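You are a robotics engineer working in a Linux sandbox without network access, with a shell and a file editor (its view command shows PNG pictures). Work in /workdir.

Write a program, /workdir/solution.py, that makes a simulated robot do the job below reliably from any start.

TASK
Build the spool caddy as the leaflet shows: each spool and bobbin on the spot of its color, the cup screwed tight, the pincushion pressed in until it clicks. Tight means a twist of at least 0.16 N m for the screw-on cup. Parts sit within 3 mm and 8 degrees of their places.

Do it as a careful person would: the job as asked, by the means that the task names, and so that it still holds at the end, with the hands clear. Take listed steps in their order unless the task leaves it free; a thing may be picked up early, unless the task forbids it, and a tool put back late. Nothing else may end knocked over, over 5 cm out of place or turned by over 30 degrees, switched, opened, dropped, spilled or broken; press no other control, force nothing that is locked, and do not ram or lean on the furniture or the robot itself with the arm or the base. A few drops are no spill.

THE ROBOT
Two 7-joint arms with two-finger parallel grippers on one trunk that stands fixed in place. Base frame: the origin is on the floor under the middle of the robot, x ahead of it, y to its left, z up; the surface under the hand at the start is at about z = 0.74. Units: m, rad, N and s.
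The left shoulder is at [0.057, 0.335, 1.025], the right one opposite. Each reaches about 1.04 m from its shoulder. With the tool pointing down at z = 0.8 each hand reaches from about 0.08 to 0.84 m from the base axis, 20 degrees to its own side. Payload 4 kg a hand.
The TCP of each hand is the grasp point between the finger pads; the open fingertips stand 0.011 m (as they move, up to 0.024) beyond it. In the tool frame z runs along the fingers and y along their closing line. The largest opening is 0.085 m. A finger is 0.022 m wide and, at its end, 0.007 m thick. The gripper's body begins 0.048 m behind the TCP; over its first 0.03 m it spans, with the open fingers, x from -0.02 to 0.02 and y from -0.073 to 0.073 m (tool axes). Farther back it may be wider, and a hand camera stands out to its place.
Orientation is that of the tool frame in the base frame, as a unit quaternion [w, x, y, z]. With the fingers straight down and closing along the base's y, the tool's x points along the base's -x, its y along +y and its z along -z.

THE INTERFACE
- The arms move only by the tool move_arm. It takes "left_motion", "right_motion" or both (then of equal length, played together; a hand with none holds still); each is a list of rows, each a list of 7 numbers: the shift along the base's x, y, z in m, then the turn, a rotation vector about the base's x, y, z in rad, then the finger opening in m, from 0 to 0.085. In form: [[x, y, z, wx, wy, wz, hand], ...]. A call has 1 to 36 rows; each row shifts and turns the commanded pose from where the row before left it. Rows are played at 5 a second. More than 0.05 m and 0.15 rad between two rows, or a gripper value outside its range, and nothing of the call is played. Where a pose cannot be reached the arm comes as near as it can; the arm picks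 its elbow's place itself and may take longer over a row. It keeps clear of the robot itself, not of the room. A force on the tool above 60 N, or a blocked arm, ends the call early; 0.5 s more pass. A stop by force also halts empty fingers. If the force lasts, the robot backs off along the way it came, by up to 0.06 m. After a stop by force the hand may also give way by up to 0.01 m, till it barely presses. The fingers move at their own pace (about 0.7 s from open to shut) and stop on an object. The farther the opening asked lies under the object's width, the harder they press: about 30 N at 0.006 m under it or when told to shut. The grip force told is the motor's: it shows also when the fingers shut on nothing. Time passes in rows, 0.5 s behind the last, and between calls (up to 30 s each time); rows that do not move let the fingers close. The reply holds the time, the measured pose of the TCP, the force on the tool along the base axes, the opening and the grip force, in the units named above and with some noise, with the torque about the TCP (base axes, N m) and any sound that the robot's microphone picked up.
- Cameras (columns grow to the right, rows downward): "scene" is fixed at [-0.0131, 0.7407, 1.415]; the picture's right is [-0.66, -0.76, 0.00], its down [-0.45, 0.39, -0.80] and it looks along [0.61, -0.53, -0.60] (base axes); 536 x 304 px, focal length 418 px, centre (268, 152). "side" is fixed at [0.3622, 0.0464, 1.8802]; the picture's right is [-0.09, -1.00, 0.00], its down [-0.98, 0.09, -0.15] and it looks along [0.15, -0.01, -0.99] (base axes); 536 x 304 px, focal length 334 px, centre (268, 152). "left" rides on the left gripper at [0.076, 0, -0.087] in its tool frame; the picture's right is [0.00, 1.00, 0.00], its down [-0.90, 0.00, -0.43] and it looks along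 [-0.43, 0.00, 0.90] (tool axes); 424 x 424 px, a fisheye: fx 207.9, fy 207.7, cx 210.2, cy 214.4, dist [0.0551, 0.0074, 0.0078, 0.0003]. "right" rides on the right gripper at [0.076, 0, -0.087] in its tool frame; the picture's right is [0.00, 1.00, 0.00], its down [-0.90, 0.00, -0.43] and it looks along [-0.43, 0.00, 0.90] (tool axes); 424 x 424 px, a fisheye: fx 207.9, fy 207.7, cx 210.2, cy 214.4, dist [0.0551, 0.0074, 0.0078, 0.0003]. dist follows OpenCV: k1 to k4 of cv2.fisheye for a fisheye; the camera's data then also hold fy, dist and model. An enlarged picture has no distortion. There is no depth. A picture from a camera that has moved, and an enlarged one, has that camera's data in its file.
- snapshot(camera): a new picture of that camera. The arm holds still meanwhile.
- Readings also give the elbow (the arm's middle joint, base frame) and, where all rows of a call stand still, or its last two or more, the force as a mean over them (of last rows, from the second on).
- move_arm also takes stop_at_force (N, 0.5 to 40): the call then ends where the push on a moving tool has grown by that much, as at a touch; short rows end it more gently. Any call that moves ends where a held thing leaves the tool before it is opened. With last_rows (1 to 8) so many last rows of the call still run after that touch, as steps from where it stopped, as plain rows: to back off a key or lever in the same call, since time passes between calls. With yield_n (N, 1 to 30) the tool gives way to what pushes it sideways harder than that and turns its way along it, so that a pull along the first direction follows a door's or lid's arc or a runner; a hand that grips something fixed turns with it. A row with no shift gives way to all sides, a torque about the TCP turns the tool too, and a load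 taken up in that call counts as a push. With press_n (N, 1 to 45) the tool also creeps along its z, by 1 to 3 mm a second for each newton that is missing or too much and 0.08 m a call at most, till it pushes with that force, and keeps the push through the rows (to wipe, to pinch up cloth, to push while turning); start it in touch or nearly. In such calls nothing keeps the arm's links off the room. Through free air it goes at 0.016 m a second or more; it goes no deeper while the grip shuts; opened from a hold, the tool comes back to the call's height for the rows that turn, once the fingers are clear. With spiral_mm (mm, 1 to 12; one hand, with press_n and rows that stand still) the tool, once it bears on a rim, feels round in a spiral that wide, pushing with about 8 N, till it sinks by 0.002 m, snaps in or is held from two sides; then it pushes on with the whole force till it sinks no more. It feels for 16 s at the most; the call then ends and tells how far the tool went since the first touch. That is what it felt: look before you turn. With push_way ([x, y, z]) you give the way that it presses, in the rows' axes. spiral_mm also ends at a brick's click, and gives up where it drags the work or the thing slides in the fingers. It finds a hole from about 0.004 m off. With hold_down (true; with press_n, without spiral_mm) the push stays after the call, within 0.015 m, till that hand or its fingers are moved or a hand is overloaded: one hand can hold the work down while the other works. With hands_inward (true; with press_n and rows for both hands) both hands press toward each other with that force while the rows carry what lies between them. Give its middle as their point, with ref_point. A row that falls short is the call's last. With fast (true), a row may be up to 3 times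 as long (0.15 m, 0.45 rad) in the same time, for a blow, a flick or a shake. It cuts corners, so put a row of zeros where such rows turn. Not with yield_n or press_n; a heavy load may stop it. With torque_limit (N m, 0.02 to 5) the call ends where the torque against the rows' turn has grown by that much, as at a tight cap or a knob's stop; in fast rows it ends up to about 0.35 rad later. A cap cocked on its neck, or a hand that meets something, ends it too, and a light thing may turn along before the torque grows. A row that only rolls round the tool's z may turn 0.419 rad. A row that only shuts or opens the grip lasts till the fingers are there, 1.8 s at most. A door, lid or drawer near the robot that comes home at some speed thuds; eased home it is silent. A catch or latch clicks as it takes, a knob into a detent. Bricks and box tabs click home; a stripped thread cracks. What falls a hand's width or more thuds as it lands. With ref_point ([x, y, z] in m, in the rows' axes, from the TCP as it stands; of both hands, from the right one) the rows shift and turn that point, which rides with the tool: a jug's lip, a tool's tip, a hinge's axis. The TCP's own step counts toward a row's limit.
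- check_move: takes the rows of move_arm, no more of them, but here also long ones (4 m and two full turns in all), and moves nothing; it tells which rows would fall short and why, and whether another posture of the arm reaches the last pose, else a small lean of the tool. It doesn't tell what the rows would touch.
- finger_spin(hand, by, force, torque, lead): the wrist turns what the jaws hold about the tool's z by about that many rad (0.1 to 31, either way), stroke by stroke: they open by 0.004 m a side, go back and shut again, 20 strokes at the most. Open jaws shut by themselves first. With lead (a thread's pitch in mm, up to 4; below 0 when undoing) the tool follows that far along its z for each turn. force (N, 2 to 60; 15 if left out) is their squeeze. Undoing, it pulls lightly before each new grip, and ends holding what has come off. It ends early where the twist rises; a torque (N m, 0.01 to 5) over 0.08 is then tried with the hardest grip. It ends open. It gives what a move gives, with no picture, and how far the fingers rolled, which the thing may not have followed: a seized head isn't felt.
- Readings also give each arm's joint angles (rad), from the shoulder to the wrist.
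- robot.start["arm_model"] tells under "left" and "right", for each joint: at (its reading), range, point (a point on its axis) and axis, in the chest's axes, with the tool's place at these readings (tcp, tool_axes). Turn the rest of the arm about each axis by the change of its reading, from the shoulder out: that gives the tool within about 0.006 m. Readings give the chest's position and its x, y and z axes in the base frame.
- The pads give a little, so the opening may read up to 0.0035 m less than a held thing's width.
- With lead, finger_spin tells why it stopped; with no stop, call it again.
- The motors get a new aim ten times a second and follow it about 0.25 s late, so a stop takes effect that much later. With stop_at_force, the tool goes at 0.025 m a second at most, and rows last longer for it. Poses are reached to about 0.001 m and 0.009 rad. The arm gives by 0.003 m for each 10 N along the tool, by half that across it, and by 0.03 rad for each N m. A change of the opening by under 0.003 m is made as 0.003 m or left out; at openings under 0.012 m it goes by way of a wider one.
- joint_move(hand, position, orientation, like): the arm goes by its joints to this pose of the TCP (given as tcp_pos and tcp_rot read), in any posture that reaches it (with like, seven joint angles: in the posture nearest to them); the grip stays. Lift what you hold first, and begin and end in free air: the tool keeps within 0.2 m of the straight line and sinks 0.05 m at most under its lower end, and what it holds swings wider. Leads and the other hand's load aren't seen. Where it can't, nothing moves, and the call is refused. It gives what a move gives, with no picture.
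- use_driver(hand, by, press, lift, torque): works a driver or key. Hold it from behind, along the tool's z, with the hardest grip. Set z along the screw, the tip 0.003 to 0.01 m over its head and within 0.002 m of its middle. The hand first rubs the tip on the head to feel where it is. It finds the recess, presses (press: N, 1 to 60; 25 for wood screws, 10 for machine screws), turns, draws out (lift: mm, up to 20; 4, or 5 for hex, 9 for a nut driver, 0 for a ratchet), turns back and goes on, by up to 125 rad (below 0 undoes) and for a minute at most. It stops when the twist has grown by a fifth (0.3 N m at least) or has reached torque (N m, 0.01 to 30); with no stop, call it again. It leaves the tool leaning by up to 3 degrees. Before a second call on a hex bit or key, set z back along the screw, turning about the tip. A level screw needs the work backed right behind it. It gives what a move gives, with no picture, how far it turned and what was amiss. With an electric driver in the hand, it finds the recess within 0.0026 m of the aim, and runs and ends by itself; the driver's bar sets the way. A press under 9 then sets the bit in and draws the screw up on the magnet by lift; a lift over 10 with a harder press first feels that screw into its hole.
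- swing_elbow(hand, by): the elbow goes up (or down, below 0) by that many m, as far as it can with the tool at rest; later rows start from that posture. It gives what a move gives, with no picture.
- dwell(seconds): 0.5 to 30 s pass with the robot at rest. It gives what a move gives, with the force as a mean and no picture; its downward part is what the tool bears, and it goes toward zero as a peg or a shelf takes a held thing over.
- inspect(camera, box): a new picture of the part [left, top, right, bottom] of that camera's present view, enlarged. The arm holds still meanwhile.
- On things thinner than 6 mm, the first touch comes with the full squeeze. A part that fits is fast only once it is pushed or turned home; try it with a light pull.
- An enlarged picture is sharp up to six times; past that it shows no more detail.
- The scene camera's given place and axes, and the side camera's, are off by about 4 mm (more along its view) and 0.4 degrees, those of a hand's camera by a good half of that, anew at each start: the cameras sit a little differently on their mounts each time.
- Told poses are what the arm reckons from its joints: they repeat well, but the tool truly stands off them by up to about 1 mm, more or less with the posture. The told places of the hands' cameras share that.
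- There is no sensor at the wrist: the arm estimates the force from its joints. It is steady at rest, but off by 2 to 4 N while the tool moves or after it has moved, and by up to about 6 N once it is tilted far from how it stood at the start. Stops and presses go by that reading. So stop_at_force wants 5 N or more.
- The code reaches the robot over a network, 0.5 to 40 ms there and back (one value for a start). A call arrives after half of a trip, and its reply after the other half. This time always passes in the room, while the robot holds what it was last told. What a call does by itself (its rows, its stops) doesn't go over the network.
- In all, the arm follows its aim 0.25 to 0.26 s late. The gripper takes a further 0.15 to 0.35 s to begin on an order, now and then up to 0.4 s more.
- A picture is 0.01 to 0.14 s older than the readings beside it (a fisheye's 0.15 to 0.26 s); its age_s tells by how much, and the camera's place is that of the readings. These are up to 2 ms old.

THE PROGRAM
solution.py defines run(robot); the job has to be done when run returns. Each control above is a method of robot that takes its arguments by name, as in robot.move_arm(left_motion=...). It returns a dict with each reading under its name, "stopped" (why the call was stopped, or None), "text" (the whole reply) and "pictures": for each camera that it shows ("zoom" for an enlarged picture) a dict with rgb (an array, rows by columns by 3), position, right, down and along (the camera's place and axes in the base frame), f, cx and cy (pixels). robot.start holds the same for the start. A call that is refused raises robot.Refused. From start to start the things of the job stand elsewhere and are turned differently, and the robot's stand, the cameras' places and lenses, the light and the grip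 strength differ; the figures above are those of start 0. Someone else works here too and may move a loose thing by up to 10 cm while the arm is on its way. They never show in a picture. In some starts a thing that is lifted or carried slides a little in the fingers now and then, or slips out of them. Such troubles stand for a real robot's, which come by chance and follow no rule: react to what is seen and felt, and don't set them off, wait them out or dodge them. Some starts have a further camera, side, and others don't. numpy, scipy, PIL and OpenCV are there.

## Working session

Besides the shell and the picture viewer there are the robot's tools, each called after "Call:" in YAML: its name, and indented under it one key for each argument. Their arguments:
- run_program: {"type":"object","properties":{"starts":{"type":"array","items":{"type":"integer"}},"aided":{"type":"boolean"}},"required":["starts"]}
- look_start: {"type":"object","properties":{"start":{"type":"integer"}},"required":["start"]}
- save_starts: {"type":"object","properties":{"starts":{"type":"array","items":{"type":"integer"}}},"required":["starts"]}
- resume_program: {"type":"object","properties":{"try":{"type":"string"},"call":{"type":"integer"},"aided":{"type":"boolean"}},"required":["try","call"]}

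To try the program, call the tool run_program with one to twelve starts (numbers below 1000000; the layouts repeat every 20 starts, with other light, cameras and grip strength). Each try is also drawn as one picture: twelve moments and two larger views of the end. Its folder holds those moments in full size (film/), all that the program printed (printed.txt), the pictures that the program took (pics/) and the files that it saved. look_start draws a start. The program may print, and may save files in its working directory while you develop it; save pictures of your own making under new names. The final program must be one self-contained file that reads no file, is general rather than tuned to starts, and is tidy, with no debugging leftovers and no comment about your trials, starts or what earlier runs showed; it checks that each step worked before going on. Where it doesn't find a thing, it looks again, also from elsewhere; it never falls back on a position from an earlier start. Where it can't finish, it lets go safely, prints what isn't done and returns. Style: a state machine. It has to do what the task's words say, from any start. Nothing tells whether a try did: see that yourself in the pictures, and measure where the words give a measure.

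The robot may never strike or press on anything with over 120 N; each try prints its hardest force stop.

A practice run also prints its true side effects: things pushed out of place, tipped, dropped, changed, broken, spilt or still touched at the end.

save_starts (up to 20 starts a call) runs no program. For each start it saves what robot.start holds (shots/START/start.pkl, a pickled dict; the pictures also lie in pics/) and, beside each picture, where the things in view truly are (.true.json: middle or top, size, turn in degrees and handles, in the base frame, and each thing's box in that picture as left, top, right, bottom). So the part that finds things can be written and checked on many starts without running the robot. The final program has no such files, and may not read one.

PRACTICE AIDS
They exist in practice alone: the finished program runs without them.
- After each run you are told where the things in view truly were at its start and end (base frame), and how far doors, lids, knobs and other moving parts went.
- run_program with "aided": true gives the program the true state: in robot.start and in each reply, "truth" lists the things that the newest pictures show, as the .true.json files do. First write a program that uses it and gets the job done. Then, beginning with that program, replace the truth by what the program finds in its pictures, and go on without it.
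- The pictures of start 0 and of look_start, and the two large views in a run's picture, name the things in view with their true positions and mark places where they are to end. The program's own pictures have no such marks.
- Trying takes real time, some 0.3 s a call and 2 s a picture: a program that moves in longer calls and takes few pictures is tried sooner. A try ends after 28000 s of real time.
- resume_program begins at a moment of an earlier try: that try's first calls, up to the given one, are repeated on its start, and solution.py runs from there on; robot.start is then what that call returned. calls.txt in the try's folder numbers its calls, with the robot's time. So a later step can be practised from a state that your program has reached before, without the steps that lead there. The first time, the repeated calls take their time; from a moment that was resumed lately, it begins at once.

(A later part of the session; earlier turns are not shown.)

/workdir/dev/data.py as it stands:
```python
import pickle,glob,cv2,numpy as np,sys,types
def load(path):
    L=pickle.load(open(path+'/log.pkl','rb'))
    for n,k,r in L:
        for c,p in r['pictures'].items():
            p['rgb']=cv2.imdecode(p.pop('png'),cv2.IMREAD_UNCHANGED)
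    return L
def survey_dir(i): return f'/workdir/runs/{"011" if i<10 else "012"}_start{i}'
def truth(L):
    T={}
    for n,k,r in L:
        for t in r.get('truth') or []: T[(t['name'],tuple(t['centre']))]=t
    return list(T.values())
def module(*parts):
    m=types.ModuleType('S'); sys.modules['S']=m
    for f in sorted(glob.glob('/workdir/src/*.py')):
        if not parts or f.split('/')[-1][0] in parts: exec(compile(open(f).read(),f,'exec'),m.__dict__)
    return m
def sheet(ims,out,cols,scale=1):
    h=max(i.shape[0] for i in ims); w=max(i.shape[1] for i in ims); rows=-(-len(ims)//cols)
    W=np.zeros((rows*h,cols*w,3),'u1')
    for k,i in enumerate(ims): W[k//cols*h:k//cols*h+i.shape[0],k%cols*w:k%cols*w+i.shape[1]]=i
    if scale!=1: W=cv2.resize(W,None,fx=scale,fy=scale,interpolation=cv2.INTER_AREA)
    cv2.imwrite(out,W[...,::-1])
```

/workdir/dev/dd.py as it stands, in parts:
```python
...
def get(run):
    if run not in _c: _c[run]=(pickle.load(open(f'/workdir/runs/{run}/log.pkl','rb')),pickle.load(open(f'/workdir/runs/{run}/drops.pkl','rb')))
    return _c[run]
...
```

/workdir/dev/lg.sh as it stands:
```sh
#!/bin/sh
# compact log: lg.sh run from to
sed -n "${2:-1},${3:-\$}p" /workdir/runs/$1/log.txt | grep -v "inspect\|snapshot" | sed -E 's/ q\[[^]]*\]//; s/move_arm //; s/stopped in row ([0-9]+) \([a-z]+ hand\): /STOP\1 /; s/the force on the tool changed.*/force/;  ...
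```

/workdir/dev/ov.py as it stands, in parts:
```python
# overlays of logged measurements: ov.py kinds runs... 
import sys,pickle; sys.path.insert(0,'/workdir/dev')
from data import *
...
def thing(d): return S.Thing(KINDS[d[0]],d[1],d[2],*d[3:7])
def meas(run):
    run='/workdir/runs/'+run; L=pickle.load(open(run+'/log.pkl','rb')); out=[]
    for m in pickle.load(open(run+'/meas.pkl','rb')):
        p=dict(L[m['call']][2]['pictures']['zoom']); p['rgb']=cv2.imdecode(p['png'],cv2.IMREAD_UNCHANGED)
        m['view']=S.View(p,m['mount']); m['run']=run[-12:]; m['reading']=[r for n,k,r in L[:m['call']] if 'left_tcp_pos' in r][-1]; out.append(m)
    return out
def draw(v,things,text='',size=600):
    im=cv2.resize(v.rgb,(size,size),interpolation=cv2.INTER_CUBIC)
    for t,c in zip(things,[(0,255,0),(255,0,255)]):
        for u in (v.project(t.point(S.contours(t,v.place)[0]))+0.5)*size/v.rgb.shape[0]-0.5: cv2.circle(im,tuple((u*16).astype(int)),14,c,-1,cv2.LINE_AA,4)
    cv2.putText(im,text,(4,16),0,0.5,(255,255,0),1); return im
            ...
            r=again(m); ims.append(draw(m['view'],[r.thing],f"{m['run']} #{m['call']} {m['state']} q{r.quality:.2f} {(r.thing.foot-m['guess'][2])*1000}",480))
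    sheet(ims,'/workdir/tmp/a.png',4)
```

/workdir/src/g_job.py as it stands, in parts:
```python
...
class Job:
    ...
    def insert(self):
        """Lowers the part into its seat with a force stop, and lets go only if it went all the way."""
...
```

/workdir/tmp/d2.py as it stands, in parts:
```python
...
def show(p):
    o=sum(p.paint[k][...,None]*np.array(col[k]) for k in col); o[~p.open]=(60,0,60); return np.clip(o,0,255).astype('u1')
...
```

```bash
cd /workdir && cat > dev/tr.py <<'E'
# truth history: tr.py run name [from to]
import sys,pickle,numpy as np
L=pickle.load(open('/workdir/runs/'+sys.argv[1]+'/log.pkl','rb')); seen=set(); a,b=map(int,(sys.argv[3:5] or (0,99999)))
for i,(n,k,r) in enumerate(L):
    for t in r.get('truth') or []:
        key=(t['name'],tuple(np.round(np.array(t['centre'])*500)),t.get('tilt'))
        if key not in seen and sys.argv[2] in t['name'] and a<=i<=b: print(i,t['name'],t['centre'],'tilt',t.get('tilt'),'yaw',t.get('yaw'))
        seen.add(key)
E
python3 dev/tr.py 020_start10 "spool pin" 112 300; cat > dev/show.py <<'E'
# show.py run call call ... : pictures with their best overlays
import sys; sys.path.insert(0,'/workdir/dev')
from ov import *
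run=sys.argv[1]; L=pickle.load(open(f'/workdir/runs/{run}/log.pkl','rb')); M=meas(run); ims=[]
for c in map(int,sys.argv[2:]):
    ms=[m for m in M if m['call']==c]
    if ms:
        m=max(ms,key=lambda m:m['quality']); ims.append(draw(m['view'],[thing(m['found'])],f"#{c} {m['state']} {m['guess'][0]} q{m['quality']:.2f}",480))
    else:
        p=next(iter(L[c][2]['pictures'].values())); im=cv2.resize(cv2.imdecode(p['png'],cv2.IMREAD_UNCHANGED),(480,480)); cv2.putText(im,f'#{c}',(4,16),0,0.5,(255,255,0),1); ims.append(im)
sheet(ims,'/workdir/tmp/a.png',min(4,len(ims)))
E
grep -n "inspect\|snapshot" runs/020_start10/log.txt | sed -n '38,46p' | cut -c1-60;  python3 dev/show.py 020_start10 113 121 123 132; dev/lg.sh 020_start10 268 316
```

```text
115 spool pin [0.79, 0.036, 0.82] tilt 0 yaw -28.0
116 spool pin [0.824, 0.045, 0.758] tilt 114 yaw -46.0
117 spool pin [0.846, 0.022, 0.743] tilt 90 yaw 132.0
137 spool pin [0.721, 0.077, 0.78] tilt 2 yaw -41.0
138 spool pin [0.721, 0.078, 0.78] tilt 2 yaw -41.0
229 spool pin [0.771, -0.043, 0.78] tilt 1 yaw -133.0
167:  #106 inspect {'camera': 'left', 'box': [175, 102, 245,
176:  #112 snapshot {'camera': 'left'}
177:  #113 inspect {'camera': 'left', 'box': [177, 219, 247,
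179:  #114 inspect {'camera': 'left', 'box': [175, 111, 245,
192:  #121 inspect {'camera': 'left', 'box': [166, 136, 256,
198:  #123 inspect {'camera': 'left', 'box': [177, 140, 247,
204:  #125 snapshot {'camera': 'left'}
205:  #126 inspect {'camera': 'left', 'box': [174, 191, 248,
214:  #132 snapshot {'camera': 'left'}
  #163 l n=3  t=281.9 p[0.6699, 0.2981, 0.8574] F[0.9, -1.6, -0.9] Tz0.11 op0.0444 g0.0  
  #164 l n=3 {'saf': 8} t=285.4 p[0.6703, 0.298, 0.7871] F[-0.9, 0.1, 0.6] Tz0.03 op0.0444 g0.1  
  #165 l n=1  t=287.2 p[0.6704, 0.2981, 0.7874] F[-0.7, 0.3, 0.9] Tz0.03 op0.0308 g38.0  
  #166 l n=6  t=288.9 p[0.6706, 0.2982, 0.8581] F[0.5, -1.3, -0.9] Tz-0.05 op0.0308 g37.9  
== aim green spool left load z=0.8107 tilt=0.25
  #167 l n=21  t=291.4 p[0.6219, 0.1412, 0.9411] F[1.0, -0.7, -0.2] Tz-0.03 op0.0 g27.3 STOP10 the held thing left the tool
!! aim (green spool): the left arm STOP10 the held thing left the tool
== recover green spool left load z=0.8937 tilt=0.25
  #168 l n=2  t=292.3 p[0.6218, 0.1408, 0.9412] F[0.4, -0.7, -0.3] Tz-0.07 op0.0 g28.4  
  #169 l n=1  t=293.6 p[0.6217, 0.1408, 0.9411] F[-0.3, -0.9, -0.1] Tz0.03 op0.0448 g0.0  
  #170 l n=6  t=295.3 p[0.6215, 0.1408, 1.012] F[-0.5, -1.2, -0.2] Tz-0.08 op0.0448 g0.0  
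== choose green spool left
== seek green spool left
  #171 l n=9  t=298.2 p[0.6257, 0.1689, 0.971] F[-0.1, -0.2, -0.6] Tz0.03 op0.0848 g0.0  
  #173 l n=12  t=301.1 p[0.5966, 0.1527, 0.9707] F[-0.2, -1.6, -0.4] Tz0.07 op0.0848 g0.1  
  #175 l n=14  t=304.5 p[0.6075, 0.1141, 0.9706] F[-0.5, -1.1, 0.1] Tz0.03 op0.0848 g0.2  
    S green spool 0.54 [0.846, 0.091, 0.0, -0.132]
  #177 l n=23  t=309.9 p[0.791, 0.1177, 0.8299] F[0.2, -0.7, -1.3] Tz-0.04 op0.0848 g0.1  
    M green spool q=0.52 d=[8.7, 1.5, -0.0] at=[0.8745, 0.0814, 0.7554] ax=[-0.927, 0.375, 0.0] dyaw=0.140
    S green spool 0.03 [0.689, -0.068, 1.571, 1.439]
  #179 l n=21  t=316.2 p[0.4197, 0.4498, 1.0799] F[-0.2, -1.1, -2.0] Tz0.13 op0.0848 g0.0  
  #181 l n=12  t=319.2 p[0.5206, 0.1, 1.0798] F[-0.1, -0.8, 0.3] Tz0.1 op0.0848 g0.1  
  #183 l n=11  t=322.0 p[0.7197, 0.3801, 1.0801] F[-0.5, 0.0, -0.9] Tz-0.13 op0.0848 g0.1  
  #185 l n=10  t=324.5 p[0.4202, 0.4502, 1.0797] F[0.8, -0.5, -1.5] Tz-0.02 op0.0848 g0.1  
  #186 r n=3  t=325.6 p[0.4203, -0.45, 1.0801] F[1.5, -0.5, -2.1] Tz0.06 op0.0852 g0.1  
  #188 r n=12  t=328.7 p[0.5199, -0.0999, 1.0795] F[0.3, 0.4, 0.1] Tz-0.12 op0.0852 g0.0  
  #190 r n=11  t=331.4 p[0.7203, -0.3802, 1.0794] F[0.5, 0.5, -2.0] Tz-0.04 op0.0852 g0.1  
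    S green spool 0.73 [0.87, 0.09, 1.571, 0.681]
  #192 r n=10  t=334.6 p[0.4202, -0.4505, 1.0799] F[1.2, 0.1, -1.1] Tz-0.06 op0.0852 g0.1  
  #193 l n=22  t=339.5 p[0.8144, 0.116, 0.8295] F[-0.7, -0.3, 1.1] Tz0.05 op0.0848 g0.0  
    S green spool 0.23 [0.866, 0.096, 1.571, 0.392]
  #195 l n=11  t=344.2 p[0.8106, 0.1218, 0.8293] F[0.5, -0.2, -0.6] Tz0.01 op0.0848 g0.0  
    M green spool q=0.64 d=[-6.3, -9.0, -0.3] at=[0.8803, 0.0786, 0.7552] ax=[-0.927, 0.376, 0.0] dyaw=0.008
   FOUND green spool [0.859, 0.087, 0.755] [-0.93, 0.38, 0.0] False
== choose green spool left
  #197 l n=21  t=350.6 p[0.42, 0.4501, 1.0801] F[0.1, -0.4, -1.5] Tz0.06 op0.0848 g0.0  
   plan blue spool right [0.723, 0.198, 0.788, 0.673, 0.55] lean 0.00
```

View /workdir/tmp/a.png

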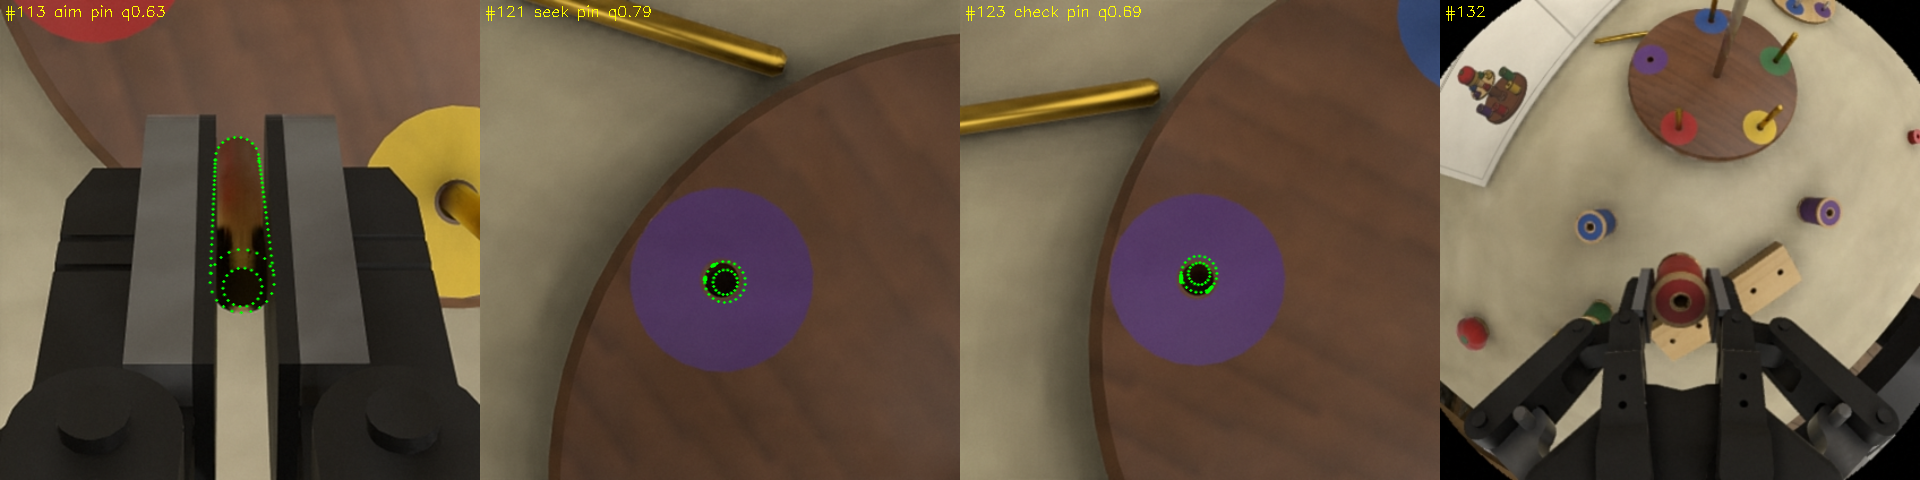

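```bash
cd /workdir && python3 dev/show.py 020_start10 176 178 194 196; python3 dev/tr.py 020_start10 "quilting" 166 200; grep -c "^==" runs/020_start3/log.txt; grep "^    M" runs/020_start3/log.txt | awk '{k=$2; if ($3!~/^q=/) {k=$3; q=$4} else q=$3; sub("q=","",q); if (!(k in m)||q<m[k]) m[k]=q} END{for(k in m) printf "%s %s; ", k, m[k]}'; n=$(grep -n "== grip cup" runs/020_start3/log.txt | cut -d: -f1); dev/lg.sh 020_start3 $n | tail -42
```

```text
166 quilting spool [0.67, 0.297, 0.832] tilt 0 yaw -109.0
167 quilting spool [0.838, 0.094, 0.768] tilt 62 yaw -93.0
168 quilting spool [0.857, 0.089, 0.756] tilt 90 yaw -112.0
122
column 0.70; rod 0.90; base 0.97; bobbin 0.73; spool 0.80; pincushion 0.83; deck 0.74; hole 0.76; pin 0.69; cup 0.83;     M cup q=0.86 d=[0.4, -0.5, -0.4] at=[0.62, 0.0259, 0.878] ax=[0.0, 0.0, 1.0] dyaw=0.000
== choose cup left
  #422 l n=16  t=824.5 p[0.4199, 0.4498, 1.0805] F[-0.2, -2.6, 0.0] Tz0.08 op0.0852 g0.0  
   plan pincushion right [0.444, 0.228, 0.775, 0.668, 0.12] lean 0.00
== approach pincushion right
  #423 r n=21  t=829.2 p[0.4437, 0.2282, 0.8443] F[-0.5, -0.3, 1.0] Tz0.04 op0.0665 g0.1  
    M pincushion q=0.85 d=[2.1, -0.8, 0.0] at=[0.4463, 0.2275, 0.74] ax=[0.0, 0.0, 1.0] dyaw=0.000
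== grip pincushion right
  #426 r n=3  t=830.5 p[0.4461, 0.2271, 0.8448] F[-0.7, -1.1, 1.0] Tz0.01 op0.0665 g0.1  
  #427 r n=3 {'saf': 8} t=834.0 p[0.4461, 0.2269, 0.7746] F[2.3, -1.2, 0.1] Tz0.08 op0.0665 g0.2  
  #428 r n=1  t=835.9 p[0.446, 0.227, 0.7751] F[2.6, -1.2, 0.5] Tz0.06 op0.0524 g38.7  
  #429 r n=6  t=837.6 p[0.446, 0.2274, 0.845] F[-0.1, -1.0, 1.1] Tz-0.02 op0.0524 g38.4  
== aim pincushion right load z=0.8099 tilt=0.11
  #430 r n=11  t=840.5 p[0.5054, -0.0465, 1.0012] F[-0.3, -1.7, 0.0] Tz-0.03 op0.0524 g38.2  
    M pincushion q=0.83 d=[-0.4, 0.1, 0.6] at=[0.5053, -0.0461, 0.9667] ax=[0.015, 0.007, 1.0] dyaw=0.000
    M cup q=0.86 d=[0.2, -0.3, 0.6] at=[0.6198, 0.0261, 0.8776] ax=[0.0, 0.0, 1.0] dyaw=0.000
== insert pincushion right load z=0.9667 tilt=0.13
  #434 r n=6  t=842.6 p[0.6193, 0.0248, 0.9691] F[0.7, -0.7, -0.4] Tz-0.06 op0.0524 g38.8  
  #435 r n=2 {'saf': 8} t=844.3 p[0.6196, 0.0256, 0.944] F[0.7, -0.8, 0.8] Tz0.08 op0.0524 g38.2  
  #436 r n=6 {'saf': 8} t=846.0 p[0.619, 0.0252, 0.9334] F[-0.2, -1.6, 5.2] Tz0.04 op0.0524 g39.0  
    R pincushion dz=[-0.6, -0.2, 2.2]
  #437 r n=1  t=847.6 p[0.619, 0.0251, 0.9333] F[0.6, -1.3, 0.8] Tz0.05 op0.066 g0.1  
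  #438 r n=6  t=849.3 p[0.6194, 0.0254, 0.9997] F[-0.3, -0.8, 1.0] Tz-0.08 op0.066 g0.1  
== check pincushion right
  #439 r n=3  t=850.4 p[0.6192, 0.0259, 1.003] F[0.1, -0.7, 0.4] Tz-0.17 op0.066 g0.0  
    M pincushion q=0.85 d=[-0.4, -0.4, 0.5] at=[0.6194, 0.0257, 0.8987] ax=[0.0, 0.0, 1.0] dyaw=0.000
== press pincushion right
  #441 r n=3  t=852.2 p[0.6234, 0.0285, 0.9911] F[1.9, -0.7, -0.3] Tz0.07 op0.0 g29.4  
  #442 r n=2 {'saf': 8} t=854.3 p[0.6234, 0.0279, 0.9612] F[0.9, -1.5, 3.5] Tz0.16 op0.0 g28.9 STOP2 force
  #443 r n=2  t=855.2 p[0.6234, 0.028, 0.9611] F[0.7, -1.7, 6.3] Tz0.16 op0.0 g29.1  
  #444 r n=2  t=856.1 p[0.6234, 0.0281, 0.9611] F[0.2, -2.0, 8.6] Tz0.16 op0.0 g29.5  
  #445 r n=2  t=857.1 p[0.6234, 0.0282, 0.961] F[-0.4, -2.4, 11.1] Tz0.16 op0.0 g28.7  
  #446 r n=2  t=858.0 p[0.6234, 0.0283, 0.9609] F[-0.9, -2.9, 14.5] Tz0.14 op0.0 g29.3  
  #447 r n=2  t=858.9 p[0.6233, 0.0284, 0.9608] F[-1.2, -3.1, 17.0] Tz0.17 op0.0 g29.0  
  #448 r n=2  t=859.9 p[0.623, 0.0288, 0.9606] F[-1.3, -2.5, 19.8] Tz0.15 op0.0 g28.5  
  #449 r n=2  t=860.8 p[0.6232, 0.0281, 0.96] F[-2.9, -2.8, 21.8] Tz0.11 op0.0 g28.9  snap
  #450 r n=4  t=862.1 p[0.6232, 0.0288, 0.9704] F[0.9, -1.0, 0.9] Tz-0.16 op0.0 g28.7  
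  #451 r n=6  t=863.9 p[0.6231, 0.0287, 1.0408] F[1.3, -0.7, 0.3] Tz0.2 op0.0 g28.5  
== choose pincushion right
== finish pincushion right
  #452 r n=16  t=867.6 p[0.4198, -0.4499, 1.08] F[-0.3, -0.1, -1.1] Tz0.18 op0.0852 g0.1  
!! The caddy is built.
```

View /workdir/tmp/a.png

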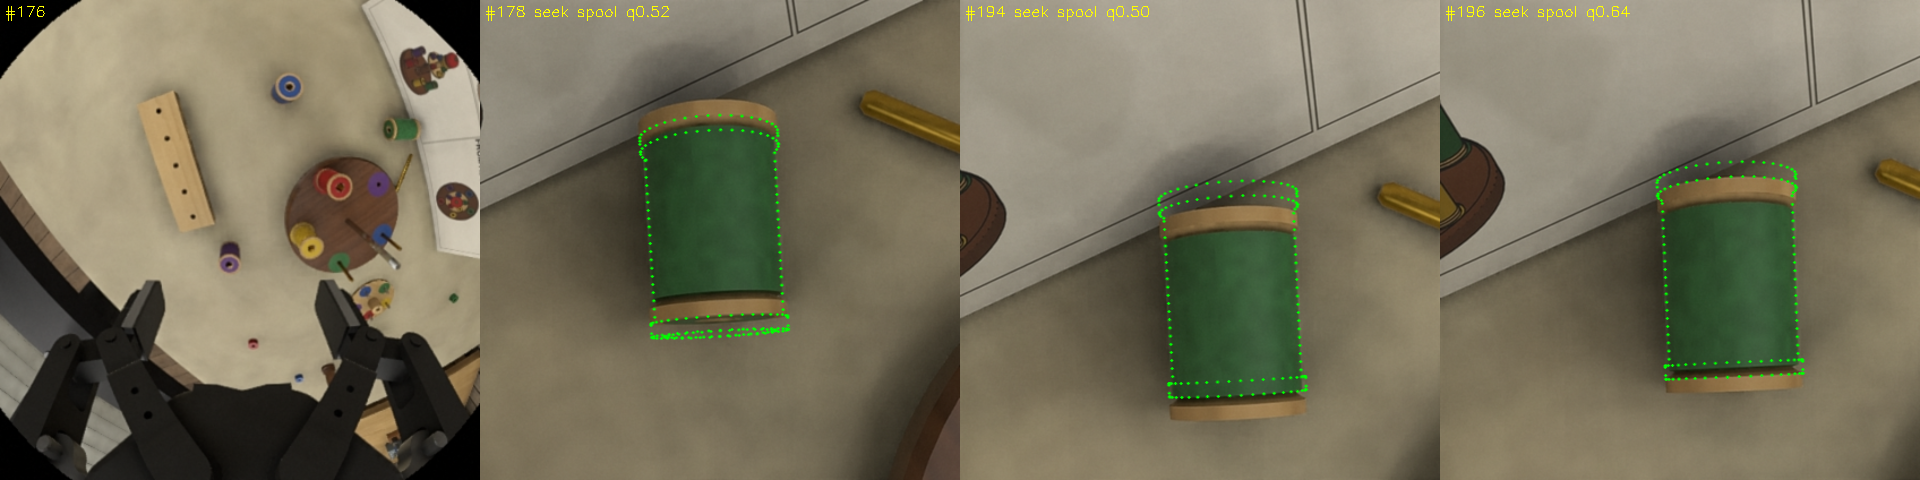

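```bash
cd /workdir && wc -l src/* && cat src/a_head* src/a_parts*
```

```text
   77 src/a_head.py
  165 src/a_parts.py
   45 src/b_view.py
  219 src/c_find.py
  210 src/c_measure.py
   14 src/d_a_shape.py
  157 src/d_hand.py
  262 src/e_plan.py
  140 src/f_scene.py
  519 src/g_job.py
 1808 total
"""Builds the spool caddy: pins, spools, column, deck, bobbins, cup and pincushion.

The hand cameras map the table, every part is measured again before it is gripped and while it
is held, and every fit is made with a force stop and checked before the fingers let go.
"""
import math
from collections import Counter
from contextlib import contextmanager
from dataclasses import dataclass, field, replace
from enum import Enum, auto

import cv2
import numpy as np
from scipy.optimize import least_squares
from scipy.spatial.transform import Rotation

MM = 1e-3
TABLE = 0.74
X, Y, UP = np.eye(3)


class Trouble(Exception):
    """A step did not come out as it should."""


def wrap(angle):
    return (angle + np.pi) % (2 * np.pi) - np.pi


def unit(v):
    return v / np.maximum(np.linalg.norm(v, axis=-1, keepdims=True), 1e-12)


def dot(a, b):
    return (a * b).sum(-1)


def level(angle):
    """The level unit vectors with these headings."""
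    angle = np.asarray(angle, float)
    return np.stack([np.cos(angle), np.sin(angle), 0 * angle], -1)


def heading_of(way):
    return math.atan2(way[1], way[0])


def turn(vector):
    return Rotation.from_rotvec(vector).as_matrix()


def frames(poses):
    """Tool axes of poses (x, y, z, heading, tilt).

    The heading points to the camera's side of the hand, and the fingers lean that way by the tilt.
    """
    ahead, tilt = level(poses[..., 3]), poses[..., 4:5]
    x = ahead * np.cos(tilt) + UP * np.sin(tilt)
    z = ahead * np.sin(tilt) - UP * np.cos(tilt)
    return np.stack([x, np.cross(z, x), z], -1)


def through(corners, step, angle):
    """Poses along straight lines through these poses, at most so far apart."""
    path = [corners[0]]
    for corner in corners[1:]:
        way = corner - path[-1]
        count = max(np.linalg.norm(way[:3]) / step, np.linalg.norm(way[3:]) / angle, 1)
        path.extend(np.linspace(path[-1], corner, math.ceil(count) + 1)[1:])


def fingertip(opening):
    """How far the fingertips stand beyond the TCP."""
    return math.sqrt(0.057 ** 2 - (opening / 2 - 0.0052) ** 2) - 0.0325


# ---------------------------------------------------------------- the kit, as the leaflet shows it

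COLOURS = ("red", "yellow", "green", "blue", "purple")
SPOT_ANGLES = np.arange(5) * 2 * np.pi / 5
DECK_TURN = np.pi / 5


@dataclass(frozen=True)
class Kind:
    """A turned part. All measures are in mm, with heights counted from its foot."""

    name: str
    radius: float
    height: float
    grip_width: float = 0
    tips_at: float = 0      # height of the fingertips in a grip
    entry: float = 0        # how far above its seat it meets what takes it
    proud: float = 0        # how far above its seat it rests when it is only put on
    bulk: tuple = ()        # (radius, from, to) of the cylinder that shows its colour
    profile: tuple = ()     # (radius, height) along its outline
    rims: tuple = ()        # (radius, height) of the circles that show as edges
    rests: tuple = (0,)     # the leans, in rad, at which it may come to rest

    @property
    def middle(self):
        """The height of its bulk's middle, in m."""
        return np.mean(self.bulk[1:] or 0) * MM

    def depth(self, leans):
        """How far the lowest point lies under the foot at these leans, in m."""
        return np.max([radius * np.sin(leans) - height * np.cos(leans)
                       for radius, height in self.profile or [(0, 0)]], axis=0) * MM


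def two_ended(name, radius, height, *measures, profile, rims, rests=(0, np.pi / 2)):
    """A kind whose ends are alike, from the outline and the rims of its lower half."""
    def whole(half):
        return half + tuple((r, height - h) for r, h in half[::-1])

    return Kind(name, radius, height, *measures, whole(profile), whole(rims), rests)


BASE = Kind("base", 90, 22)
HOLE = Kind("hole", 17.7, 0, rims=((17.7, 0), (4, 0)))
ROD = Kind("rod", 4, 149, profile=((4, 137), (4, 148), (3, 149)), rims=((4, 148), (3, 149)))
PIN = two_ended("pin", 3, 64, 6, 46, 14, 0, (3, 0, 64), profile=((1.8, 0), (3, 2)), rims=((1.8, 0), (3, 2)),
                rests=(np.pi / 2,))
SPOOL = two_ended("spool", 15.5, 44, 30.6, 22, 50, 0, (14.4, 3, 42), profile=((15.45, 0), (15.45, 3), (14.5, 3.1)),
                  rims=((12.65, 0), (15.45, 0), (15.45, 3)))
COLUMN = two_ended("column", 17, 85, 34, 69, 127, 0, (14.5, 0, 85),
                   profile=((16.85, 0), (17, 6), (13, 9), (15, 12.5), (10.7, 18), (12.3, 30), (13, 42)),
                   rims=((5.75, 0), (16.85, 0), (17, 6)))
BOBBIN = two_ended("bobbin", 10.25, 11.7, 20.5, 2.5, 17, 0, (10.25, 0, 11.7), profile=((10.22, 0), (9.7, 1.2)),
                   rims=((3.95, 0), (10.22, 0)))
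DECK = Kind("deck", 49, 30, 22.4, 16, 42, 0, profile=((48.8, 0), (48.8, 6), (11.1, 6.1), (11.1, 30)),
            rims=((11.1, 30), (48.8, 6)))
CUP = Kind("cup", 24.3, 28.7, 48.6, 13, 12, 7.6, (24, 14, 28.7),
           profile=((12.3, 0), (12.3, 3), (8, 4), (8, 11), (24.3, 15.5), (24.35, 27.3), (23.5, 28.7)),
           rims=((4.5, 0), (12.3, 0), (24.3, 15.5), (24.35, 27.3), (23.5, 28.7), (21.25, 28.7)),
           rests=(0, 0.7, np.pi / 2, np.pi))
CUSHION = Kind("pincushion", 26.5, 38, 52, 13, 9, 1.5, (23, 12, 30),
               profile=((18.7, 0), (20.3, 1.5), (20.3, 9), (24.5, 15), (26, 22), (23.5, 29), (17, 34), (7.57, 36.7)),
               rims=((18.7, 0), (20.3, 1.5), (7.57, 36.7)), rests=(0, 1.3, np.pi))
RACK = Kind("rack", 93, 20)
LEAFLET = Kind("leaflet", 212, 260)
TWO_ENDED = (PIN, SPOOL, COLUMN, BOBBIN)

BASE_RING, BASE_SPOT = 69 * MM, HOLE.radius * MM
DECK_RING, DECK_SPOT, DECK_PLATE = 34.85 * MM, 12.45 * MM, 6 * MM
SPOOL_LABEL, RACK_PITCH, THREAD_PITCH = 12.65 * MM, 36 * MM, 1.25 * MM
LEAFLET_SLOPE = np.array([0.148, 0.0, 0.261])


@dataclass(eq=False)
class Thing:
    kind: Kind
    colour: str = ""
    foot: np.ndarray = None
    yaw: float = 0.0
    axis: np.ndarray = field(default_factory=UP.copy)
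    sunk: float = 0.0       # how deep its foot is hidden in what takes it
    spooled: tuple = ()     # the colours of the spots that carry a spool
    fitted: bool = False    # it is on the caddy
    held: bool = False
    lost: bool = False      # it has to be looked for, and the foot is where it was last known

    def __str__(self):
        return f"{self.colour} {self.kind.name}" if self.kind in (SPOOL, BOBBIN) else self.kind.name

    @property
    def lean(self):
        return math.acos(np.clip(self.axis[2], -1, 1))

    @property
    def upright(self):
        return self.lean < 0.3

    @property
    def bottom(self):
        return self.foot[2] - self.kind.depth(self.lean)

    def discs(self):
        """(middle, radius) of the five coloured discs that show on a base or a deck, in its own frame."""
        return [(middle + SPOOL.height * MM * UP, SPOOL_LABEL) if colour in self.spooled else (middle, radius)
                for colour, (middle, radius) in zip(COLOURS, spots(self.kind))]

    def frame(self):
        return axis_frame(self.axis) @ turn(self.yaw * UP)

    def point(self, own):
        return self.foot + own @ self.frame().T

    def moved(self, shift, spin, pivot):
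        """A copy that is turned about the pivot and then shifted."""
        frame = spin @ self.frame()
        flat = axis_frame(frame[:, 2]).T @ frame
        return replace(self, foot=pivot + spin @ (self.foot - pivot) + shift, axis=frame[:, 2],
                       yaw=heading_of(flat[:, 0]))

    def take_place_of(self, other):
        self.foot, self.axis, self.yaw, self.sunk = other.foot, other.axis, other.yaw, other.sunk


def spots(kind):
    """(middle, radius) of the five coloured spots in the base's or the deck's own frame."""
    spread, height, spot = ((BASE_RING, BASE.height * MM, BASE_SPOT) if kind is BASE
                            else (DECK_RING, DECK_PLATE, DECK_SPOT))
    return [(spread * level(angle) + height * UP, spot) for angle in SPOT_ANGLES]


def axis_frame(axis):
    """The shortest turn that takes the upright to this axis."""
    pivot = np.cross(UP, axis)
    return turn(unit(pivot + [1e-9, 0, 0]) * math.atan2(np.linalg.norm(pivot), axis[2]))


def stances(kind, guesses, floor):
    """Feet and axes for rows (x, y, lean, yaw) that tell where the middle of a thing is and how it lies."""
    leans = guesses[:, 2:3]
    axes = level(guesses[:, 3]) * np.sin(leans) + UP * np.cos(leans)
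    return np.column_stack([guesses[:, :2] - axes[:, :2] * kind.middle,
                            floor(guesses[:, :2]) + kind.depth(leans[:, 0])]), axes


def supposed(thing, guess, floor):
    """A copy of the thing that lies as the guess (x, y, lean, yaw) has it."""
    feet, axes = stances(thing.kind, np.array([guess], float), floor)
    return replace(thing, foot=feet[0], axis=axes[0], yaw=guess[3], sunk=0.0)


def bare_table(places):
    return np.full(len(places), TABLE)


def placed(points, feet, yaws):
    """Points of a thing's own frame, for each of its supposed places."""
    yaws = np.asarray(yaws)[..., None]
    return (feet[..., None, :] + points[:, :1] * level(yaws) + points[:, 1:2] * level(yaws + np.pi / 2)
            + points[:, 2:] * UP)


def ring(radius, height, count, centre=0.0):
    return centre + radius * level(np.arange(count) * 2 * np.pi / count) + height * UP
```

```bash
cd /workdir && cat src/b_view* src/c_find*
```

```text
def camera_axes(picture):
    u, _, vt = np.linalg.svd(np.column_stack([picture["right"], picture["down"], picture["along"]]))
    return u @ vt


class View:
    """A picture with its camera, corrected for how the camera sits on its mount."""

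    def __init__(self, picture, mount):
        self.picture, self.rgb = picture, picture["rgb"]
        self.told_axes, self.told_place = camera_axes(picture), np.array(picture["position"], float)
        self.centre = np.array([picture["cx"], picture["cy"]]) - 0.5
        self.focal = np.array([picture["f"], picture.get("fy", picture["f"])])
        self.fisheye = picture.get("model") == "fisheye"
        self.remount(mount)

    def remount(self, mount):
        self.place = self.told_place + self.told_axes @ mount[:3]
        self.axes = self.told_axes @ turn(mount[3:])
        return self

    def lens_radius(self, angle):
        return angle * np.polyval([*self.picture["dist"][::-1], 1], angle ** 2)

    def project(self, points):
        seen = (points - self.place) @ self.axes
        if not self.fisheye:
            return self.centre + self.focal * seen[..., :2] / seen[..., 2:]
        off = np.maximum(np.hypot(seen[..., :1], seen[..., 1:2]), 1e-9)
        radius = self.lens_radius(np.arctan2(off, seen[..., 2:]))
        return self.centre + self.focal * seen[..., :2] * radius / off

    def rays(self, pixels):
        flat = (pixels - self.centre) / self.focal
        radius = np.linalg.norm(flat, axis=-1, keepdims=True)
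        angles = np.linspace(0, 1.5, 300)
        angle = np.interp(radius, self.lens_radius(angles), angles) if self.fisheye else np.arctan(radius)
        return np.concatenate([unit(flat) * np.sin(angle), np.cos(angle)], -1) @ self.axes.T

    def on_level(self, pixels, height):
        """Where the rays of these pixels meet a level plane."""
        rays = self.rays(pixels)
        return self.place + rays * (height - self.place[2]) / np.minimum(rays[..., 2:], -1e-3)


# ---------------------------------------------------------------- finding things by their colours

# hue from and to in degrees, and the strengths at which a paint begins, is full and ends
PAINTS = {
    "red": (-14, 25, 0.2, 0.42, 9), "purple": (40, 80, 0.13, 0.3, 9), "blue": (96, 150, 0.17, 0.3, 9),
    "green": (165, 240, 0.08, 0.2, 9), "yellow": (-100, -72, 0.15, 0.4, 9),
    "wood": (-105, -42, 0.07, 0.16, 0.7), "walnut": (-55, 30, 0.07, 0.16, 0.6),
    "paper": (75, 135, 0.03, 0.09, 0.4),
}
LIKE_ENOUGH, FAINTLY_LIKE = 0.33, 0.2
WHOLE_TABLE = np.array([(0.16, 1.08), (-0.8, 0.83)])


def ramp(x, zero, one):
    return np.clip((x - zero) / (one - zero), 0, 1)


def chroma(rgb):
    logs = np.log(rgb + 4.0)
    return np.stack([logs[..., 0] - logs[..., 1], logs[..., 2] - logs[..., 1]], -1)


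def table_tint(views):
    """The colour that the table has for one camera."""
    spread = np.stack(np.meshgrid(np.linspace(0.34, 0.95, 40), np.linspace(-0.55, 0.55, 70), [TABLE]), -1)
    samples = []
    for view in views:
        u, v = view.project(spread.reshape(-1, 3)).round().astype(int).T
        clear = (u > 40) & (u < 384) & (v > 40) & (v < 235)
        samples.append(view.rgb[v[clear], u[clear]])
    samples = np.concatenate(samples)
    return np.median(chroma(samples[samples.max(1) < 248]), axis=0)


class Painted:
    """A wide picture sorted into paints, with a mask of what is still open to explanation."""

    def __init__(self, view, tint):
        self.view = view
        rgb = cv2.GaussianBlur(view.rgb.astype(np.float32), (0, 0), 0.7)
        colour = chroma(rgb) - tint
        hue, strength = np.degrees(np.arctan2(colour[..., 1], colour[..., 0])), np.hypot(*colour.T).T
        self.paint = {}
        for name, (low, high, begins, full, ends) in PAINTS.items():
            outside = np.abs((hue - (low + high) / 2 + 180) % 360 - 180) - (high - low) / 2
            self.paint[name] = (ramp(outside, 10, 0) * ramp(strength, begins, full)
                                * ramp(strength, 1.3 * ends, ends))
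        daylight = rgb[..., 0] / (cv2.medianBlur(view.rgb[..., 0].copy(), 41) + 1.0)
        self.paint["green"] *= ramp(daylight, 1.35, 1.1)
        streaks = cv2.morphologyEx(-colour[..., 1].astype(np.float32), cv2.MORPH_TOPHAT, np.ones((9, 9), np.uint8))
        self.paint["brass"] = ramp(streaks, 0.08, 0.3) * ramp(np.abs(hue + 80), 45, 25)
        light = rgb[..., 1] / np.median(rgb[60:230, 60:-60, 1])
        self.paint["table"] = ramp(strength, 0.22, 0.12) * ramp(light, 0.4, 0.55)
        black = (light < 0.42) & (strength < 0.35)
        black[:225], black[-1] = False, True
        patches = cv2.connectedComponents(black.astype(np.uint8))[1]
        hand = cv2.dilate((patches == patches[-1, 0]).astype(np.uint8), np.ones((7, 7), np.uint8))
        self.open = (hand == 0) & (cv2.erode(light, np.ones((3, 3), np.uint8)) > 0.08)
        self.open[0] = self.open[330:] = self.open[:, [0, -1]] = False

    def cover(self, points):
        """Takes the outline of these points out of further searches."""
        if ((points - self.view.place) @ self.view.axes[:, 2]).min() > 0:
            hull = cv2.convexHull(self.view.project(points).round().astype(np.int32))
            self.open &= cv2.fillConvexPoly(np.zeros(self.open.shape, np.uint8), hull, 1) == 0

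    def sums(self, paint, points):
        """How much of a paint lies at the points, and what share of them is in view."""
        u, v = np.moveaxis(self.view.project(points).round().astype(int), -1, 0)
        u, v = np.clip(u, 0, self.open.shape[1] - 1), np.clip(v, 0, self.open.shape[0] - 1)
        seen = self.open[v, u]
        return np.array([(self.paint[paint][v, u] * seen).mean(-1), seen.mean(-1)])


def rectangle(half_x, half_y, count=8):
    along = np.linspace(-0.95, 0.95, count)
    sides = [(x, y) for edge in (-1, 1) for step in along for x, y in ((edge, step), (step, edge))]
    return np.array([(x * half_x, y * half_y, 0) for x, y in sides])


def on_leaflet(margin):
    flat = rectangle(0.5 + margin / 0.3, LEAFLET.radius * MM + margin)
    return (0.5 + flat[:, :1]) * LEAFLET_SLOPE + flat * [0, 1, 0]


def flat_pattern(thing):
    """(paint, points that show it, points that do not) in the thing's own frame."""
    kind = thing.kind
    if kind is LEAFLET:
        return [("paper", np.concatenate([on_leaflet(-0.006), on_leaflet(-0.014)]),
                 np.concatenate([on_leaflet(0.006), on_leaflet(0.014)]))]
    if kind is RACK:
        top = RACK.height * MM * UP
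        inside = np.concatenate([rectangle(0.087, 0.021), rectangle(0.087, 0.021) + top])
        return [("wood", inside, np.concatenate([rectangle(0.096, 0.031), rectangle(0.096, 0.031) + top]))]
    return [(colour, ring(0.65 * radius, 0, 8, middle), ring(1.4 * radius, 0, 8, middle))
            for colour, (middle, radius) in zip(COLOURS, thing.discs())]


def paint_of(thing):
    return "brass" if thing.kind is PIN else thing.colour


def solid_pattern(thing, eye, feet, axes):
    """Points inside and just outside the outline that a cylinder has for this eye."""
    radius, low, high = np.array(thing.kind.bulk) * MM
    middle = feet + axes * thing.kind.middle
    sight = unit(middle - eye)
    across = unit(np.cross(sight, axes) + 1e-9)
    angles = (np.arange(14)[:, None] + 0.5) * 2 * np.pi / 14
    out = across[:, None] * np.cos(angles) + np.cross(across, sight)[:, None] * np.sin(angles)
    axes = axes[:, None]
    edge = (axes * np.clip(1.5 * np.sin(angles), -1, 1) * (high - low) / 2
            + radius * unit(out - axes * dot(out, axes)[..., None]))
    middle = middle[:, None]
    return [(paint_of(thing), np.concatenate([middle + 0.55 * edge, middle + 0.85 * edge], 1),
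             middle + edge + out * (2 * MM + 0.012 * np.linalg.norm(middle - eye, axis=-1, keepdims=True)))]


def likeness(thing, pictures, guesses, floor=bare_table):
    """How well the pictures show the thing at each guess (x, y, lean, yaw): about 0.7 where it is."""
    feet, axes = stances(thing.kind, guesses, floor)
    totals = 0
    for picture in pictures:
        if thing.kind.bulk:
            pattern = solid_pattern(thing, picture.view.place, feet, axes)
        else:
            pattern = [(paint, placed(inside, feet, guesses[:, 3]), placed(outside, feet, guesses[:, 3]))
                       for paint, inside, outside in flat_pattern(thing)]
        totals = totals + np.array([[picture.sums(paint, inside), picture.sums(paint, outside),
                                     picture.sums("table", outside)]
                                    for paint, inside, outside in pattern])
    shares = totals[:, :, 0] / (totals[:, :, 1] + 0.08 * len(pictures))
    borne = np.where(floor(guesses[:, :2]) > TABLE, 1, ramp(shares[0, 2], 0.1, 0.45)) if thing.kind.bulk else 1
    return (shares[:, 0] - shares[:, 1]).mean(0) * borne


def grid(*axes):
    return np.stack(np.meshgrid(*axes, indexing="ij"), -1).reshape(-1, len(axes))


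def hints(thing, pictures, guesses, floor):
    """The guesses at which a few points show the right paint."""
    kind = thing.kind
    if kind.bulk:
        marks = [(paint_of(thing), ring(0.6 * kind.bulk[0] * MM, 0, 3), 1200)]
    else:
        marks = [(paint, inside[::len(inside) // 4 + 1], keep)
                 for (paint, inside, _), keep in zip(flat_pattern(thing)[::3], (6000, 1500))]
    for paint, points, keep in marks:
        feet, axes = stances(kind, guesses, floor)
        points = placed(points, feet + axes * kind.middle, guesses[:, 3])
        shown, seen = sum(picture.sums(paint, points) for picture in pictures)
        guesses = guesses[np.argsort(-shown / (seen + 0.08 * len(pictures)))[:keep]]
    return guesses


def search(thing, pictures, floor=bare_table, leans=(0,), area=WHOLE_TABLE):
    """The likeness and the guess (x, y, lean, yaw) with which the pictures show the thing best."""
    kind = thing.kind
    step = {LEAFLET: 0.012, RACK: 0.012, BASE: 0.012, PIN: 0.003}.get(kind, 0.006)
    yaws = np.arange(-0.4, 0.41, 0.08) if kind is LEAFLET else np.arange(30 if kind in (BASE, DECK) else 15) * np.pi / 15
    guesses = grid(*[np.arange(*span, step) for span in area], leans, [0] if kind.bulk else yaws)
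    guesses = hints(thing, pictures, guesses, floor)
    lying = guesses[guesses[:, 2] > 0][:400]
    guesses = np.vstack([guesses, *[lying + [0, 0, 0, yaw] for yaw in yaws[1:]]])
    nudges = grid(*[[-step, 0, step]] * 2, [0], [-1, 0, 1] * np.diff(yaws[:2]))
    for scale in (0.5, 0.25, 0.12, 0):
        scores = likeness(thing, pictures, guesses, floor)
        best = guesses[np.argsort(-scores)[:12]]
        guesses = (best[:, None] + nudges * scale).reshape(-1, 4)
    return scores.max(), best[0]


def ways_to_lie(thing, guess, floor):
    """The thing as the guess has it, and in all other ways in which it may lie there."""
    kind = thing.kind
    return [supposed(thing, (*guess[:2], lean, guess[3] + i * np.pi / 8), floor) for lean in kind.rests
            for i in range(1 if lean in (0, np.pi) else 8 if kind in TWO_ENDED else 16)]


def hull_points(thing):
    """Points whose outline is that of the thing."""
    kind = thing.kind
    if kind is LEAFLET:
        return placed(on_leaflet(0.004), thing.foot, thing.yaw)
    if kind is RACK:
        top = rectangle(0.091, 0.027, 20)
        return placed(np.concatenate([top, top + RACK.height * MM * UP]), thing.foot, thing.yaw)
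    heights = {DECK: (0, DECK_PLATE), ROD: (ROD.profile[0][1] * MM, ROD.height * MM)}.get(kind, (0, kind.height * MM))
    return thing.point(np.concatenate([ring(kind.radius * MM + MM, height, 20) for height in heights]))


def is_gone(thing, pictures):
    """Whether the pictures show bare table where the thing should stand."""
    points = hull_points(thing)
    inside = points.mean(0) + (points - points.mean(0)) * (0.5 if thing.kind.bulk else 0.8)
    bare, seen = sum(picture.sums("table", inside) for picture in pictures)
    return (seen > 0.6 and bare > (0.6 if thing.kind.bulk else 0.15) * seen
            and search(thing, pictures, area=thing.foot[:2, None] + [-0.006, 0.007])[0] < 0.2)


def find_all(things, pictures):
    """Places things that stand on the table, the surest first. Those that do not show count as lost."""
    for kinds in ((LEAFLET,), (BASE,), (DECK,), (RACK,), (CUSHION, CUP, COLUMN, SPOOL), (BOBBIN,)):
        found = {thing: search(thing, pictures) for thing in things if thing.kind in kinds}
        while found:
            thing = max(found, key=lambda t: found[t][0])
            score, guess = found.pop(thing)
            thing.foot, thing.lost = None, True
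            if likeness(thing, pictures, guess[None])[0] < score - 0.1:
                found[thing] = search(thing, pictures)
            elif score > LIKE_ENOUGH:
                thing.take_place_of(supposed(thing, guess, bare_table))
                thing.lost = False
                for picture in pictures:
                    picture.cover(hull_points(thing))
```

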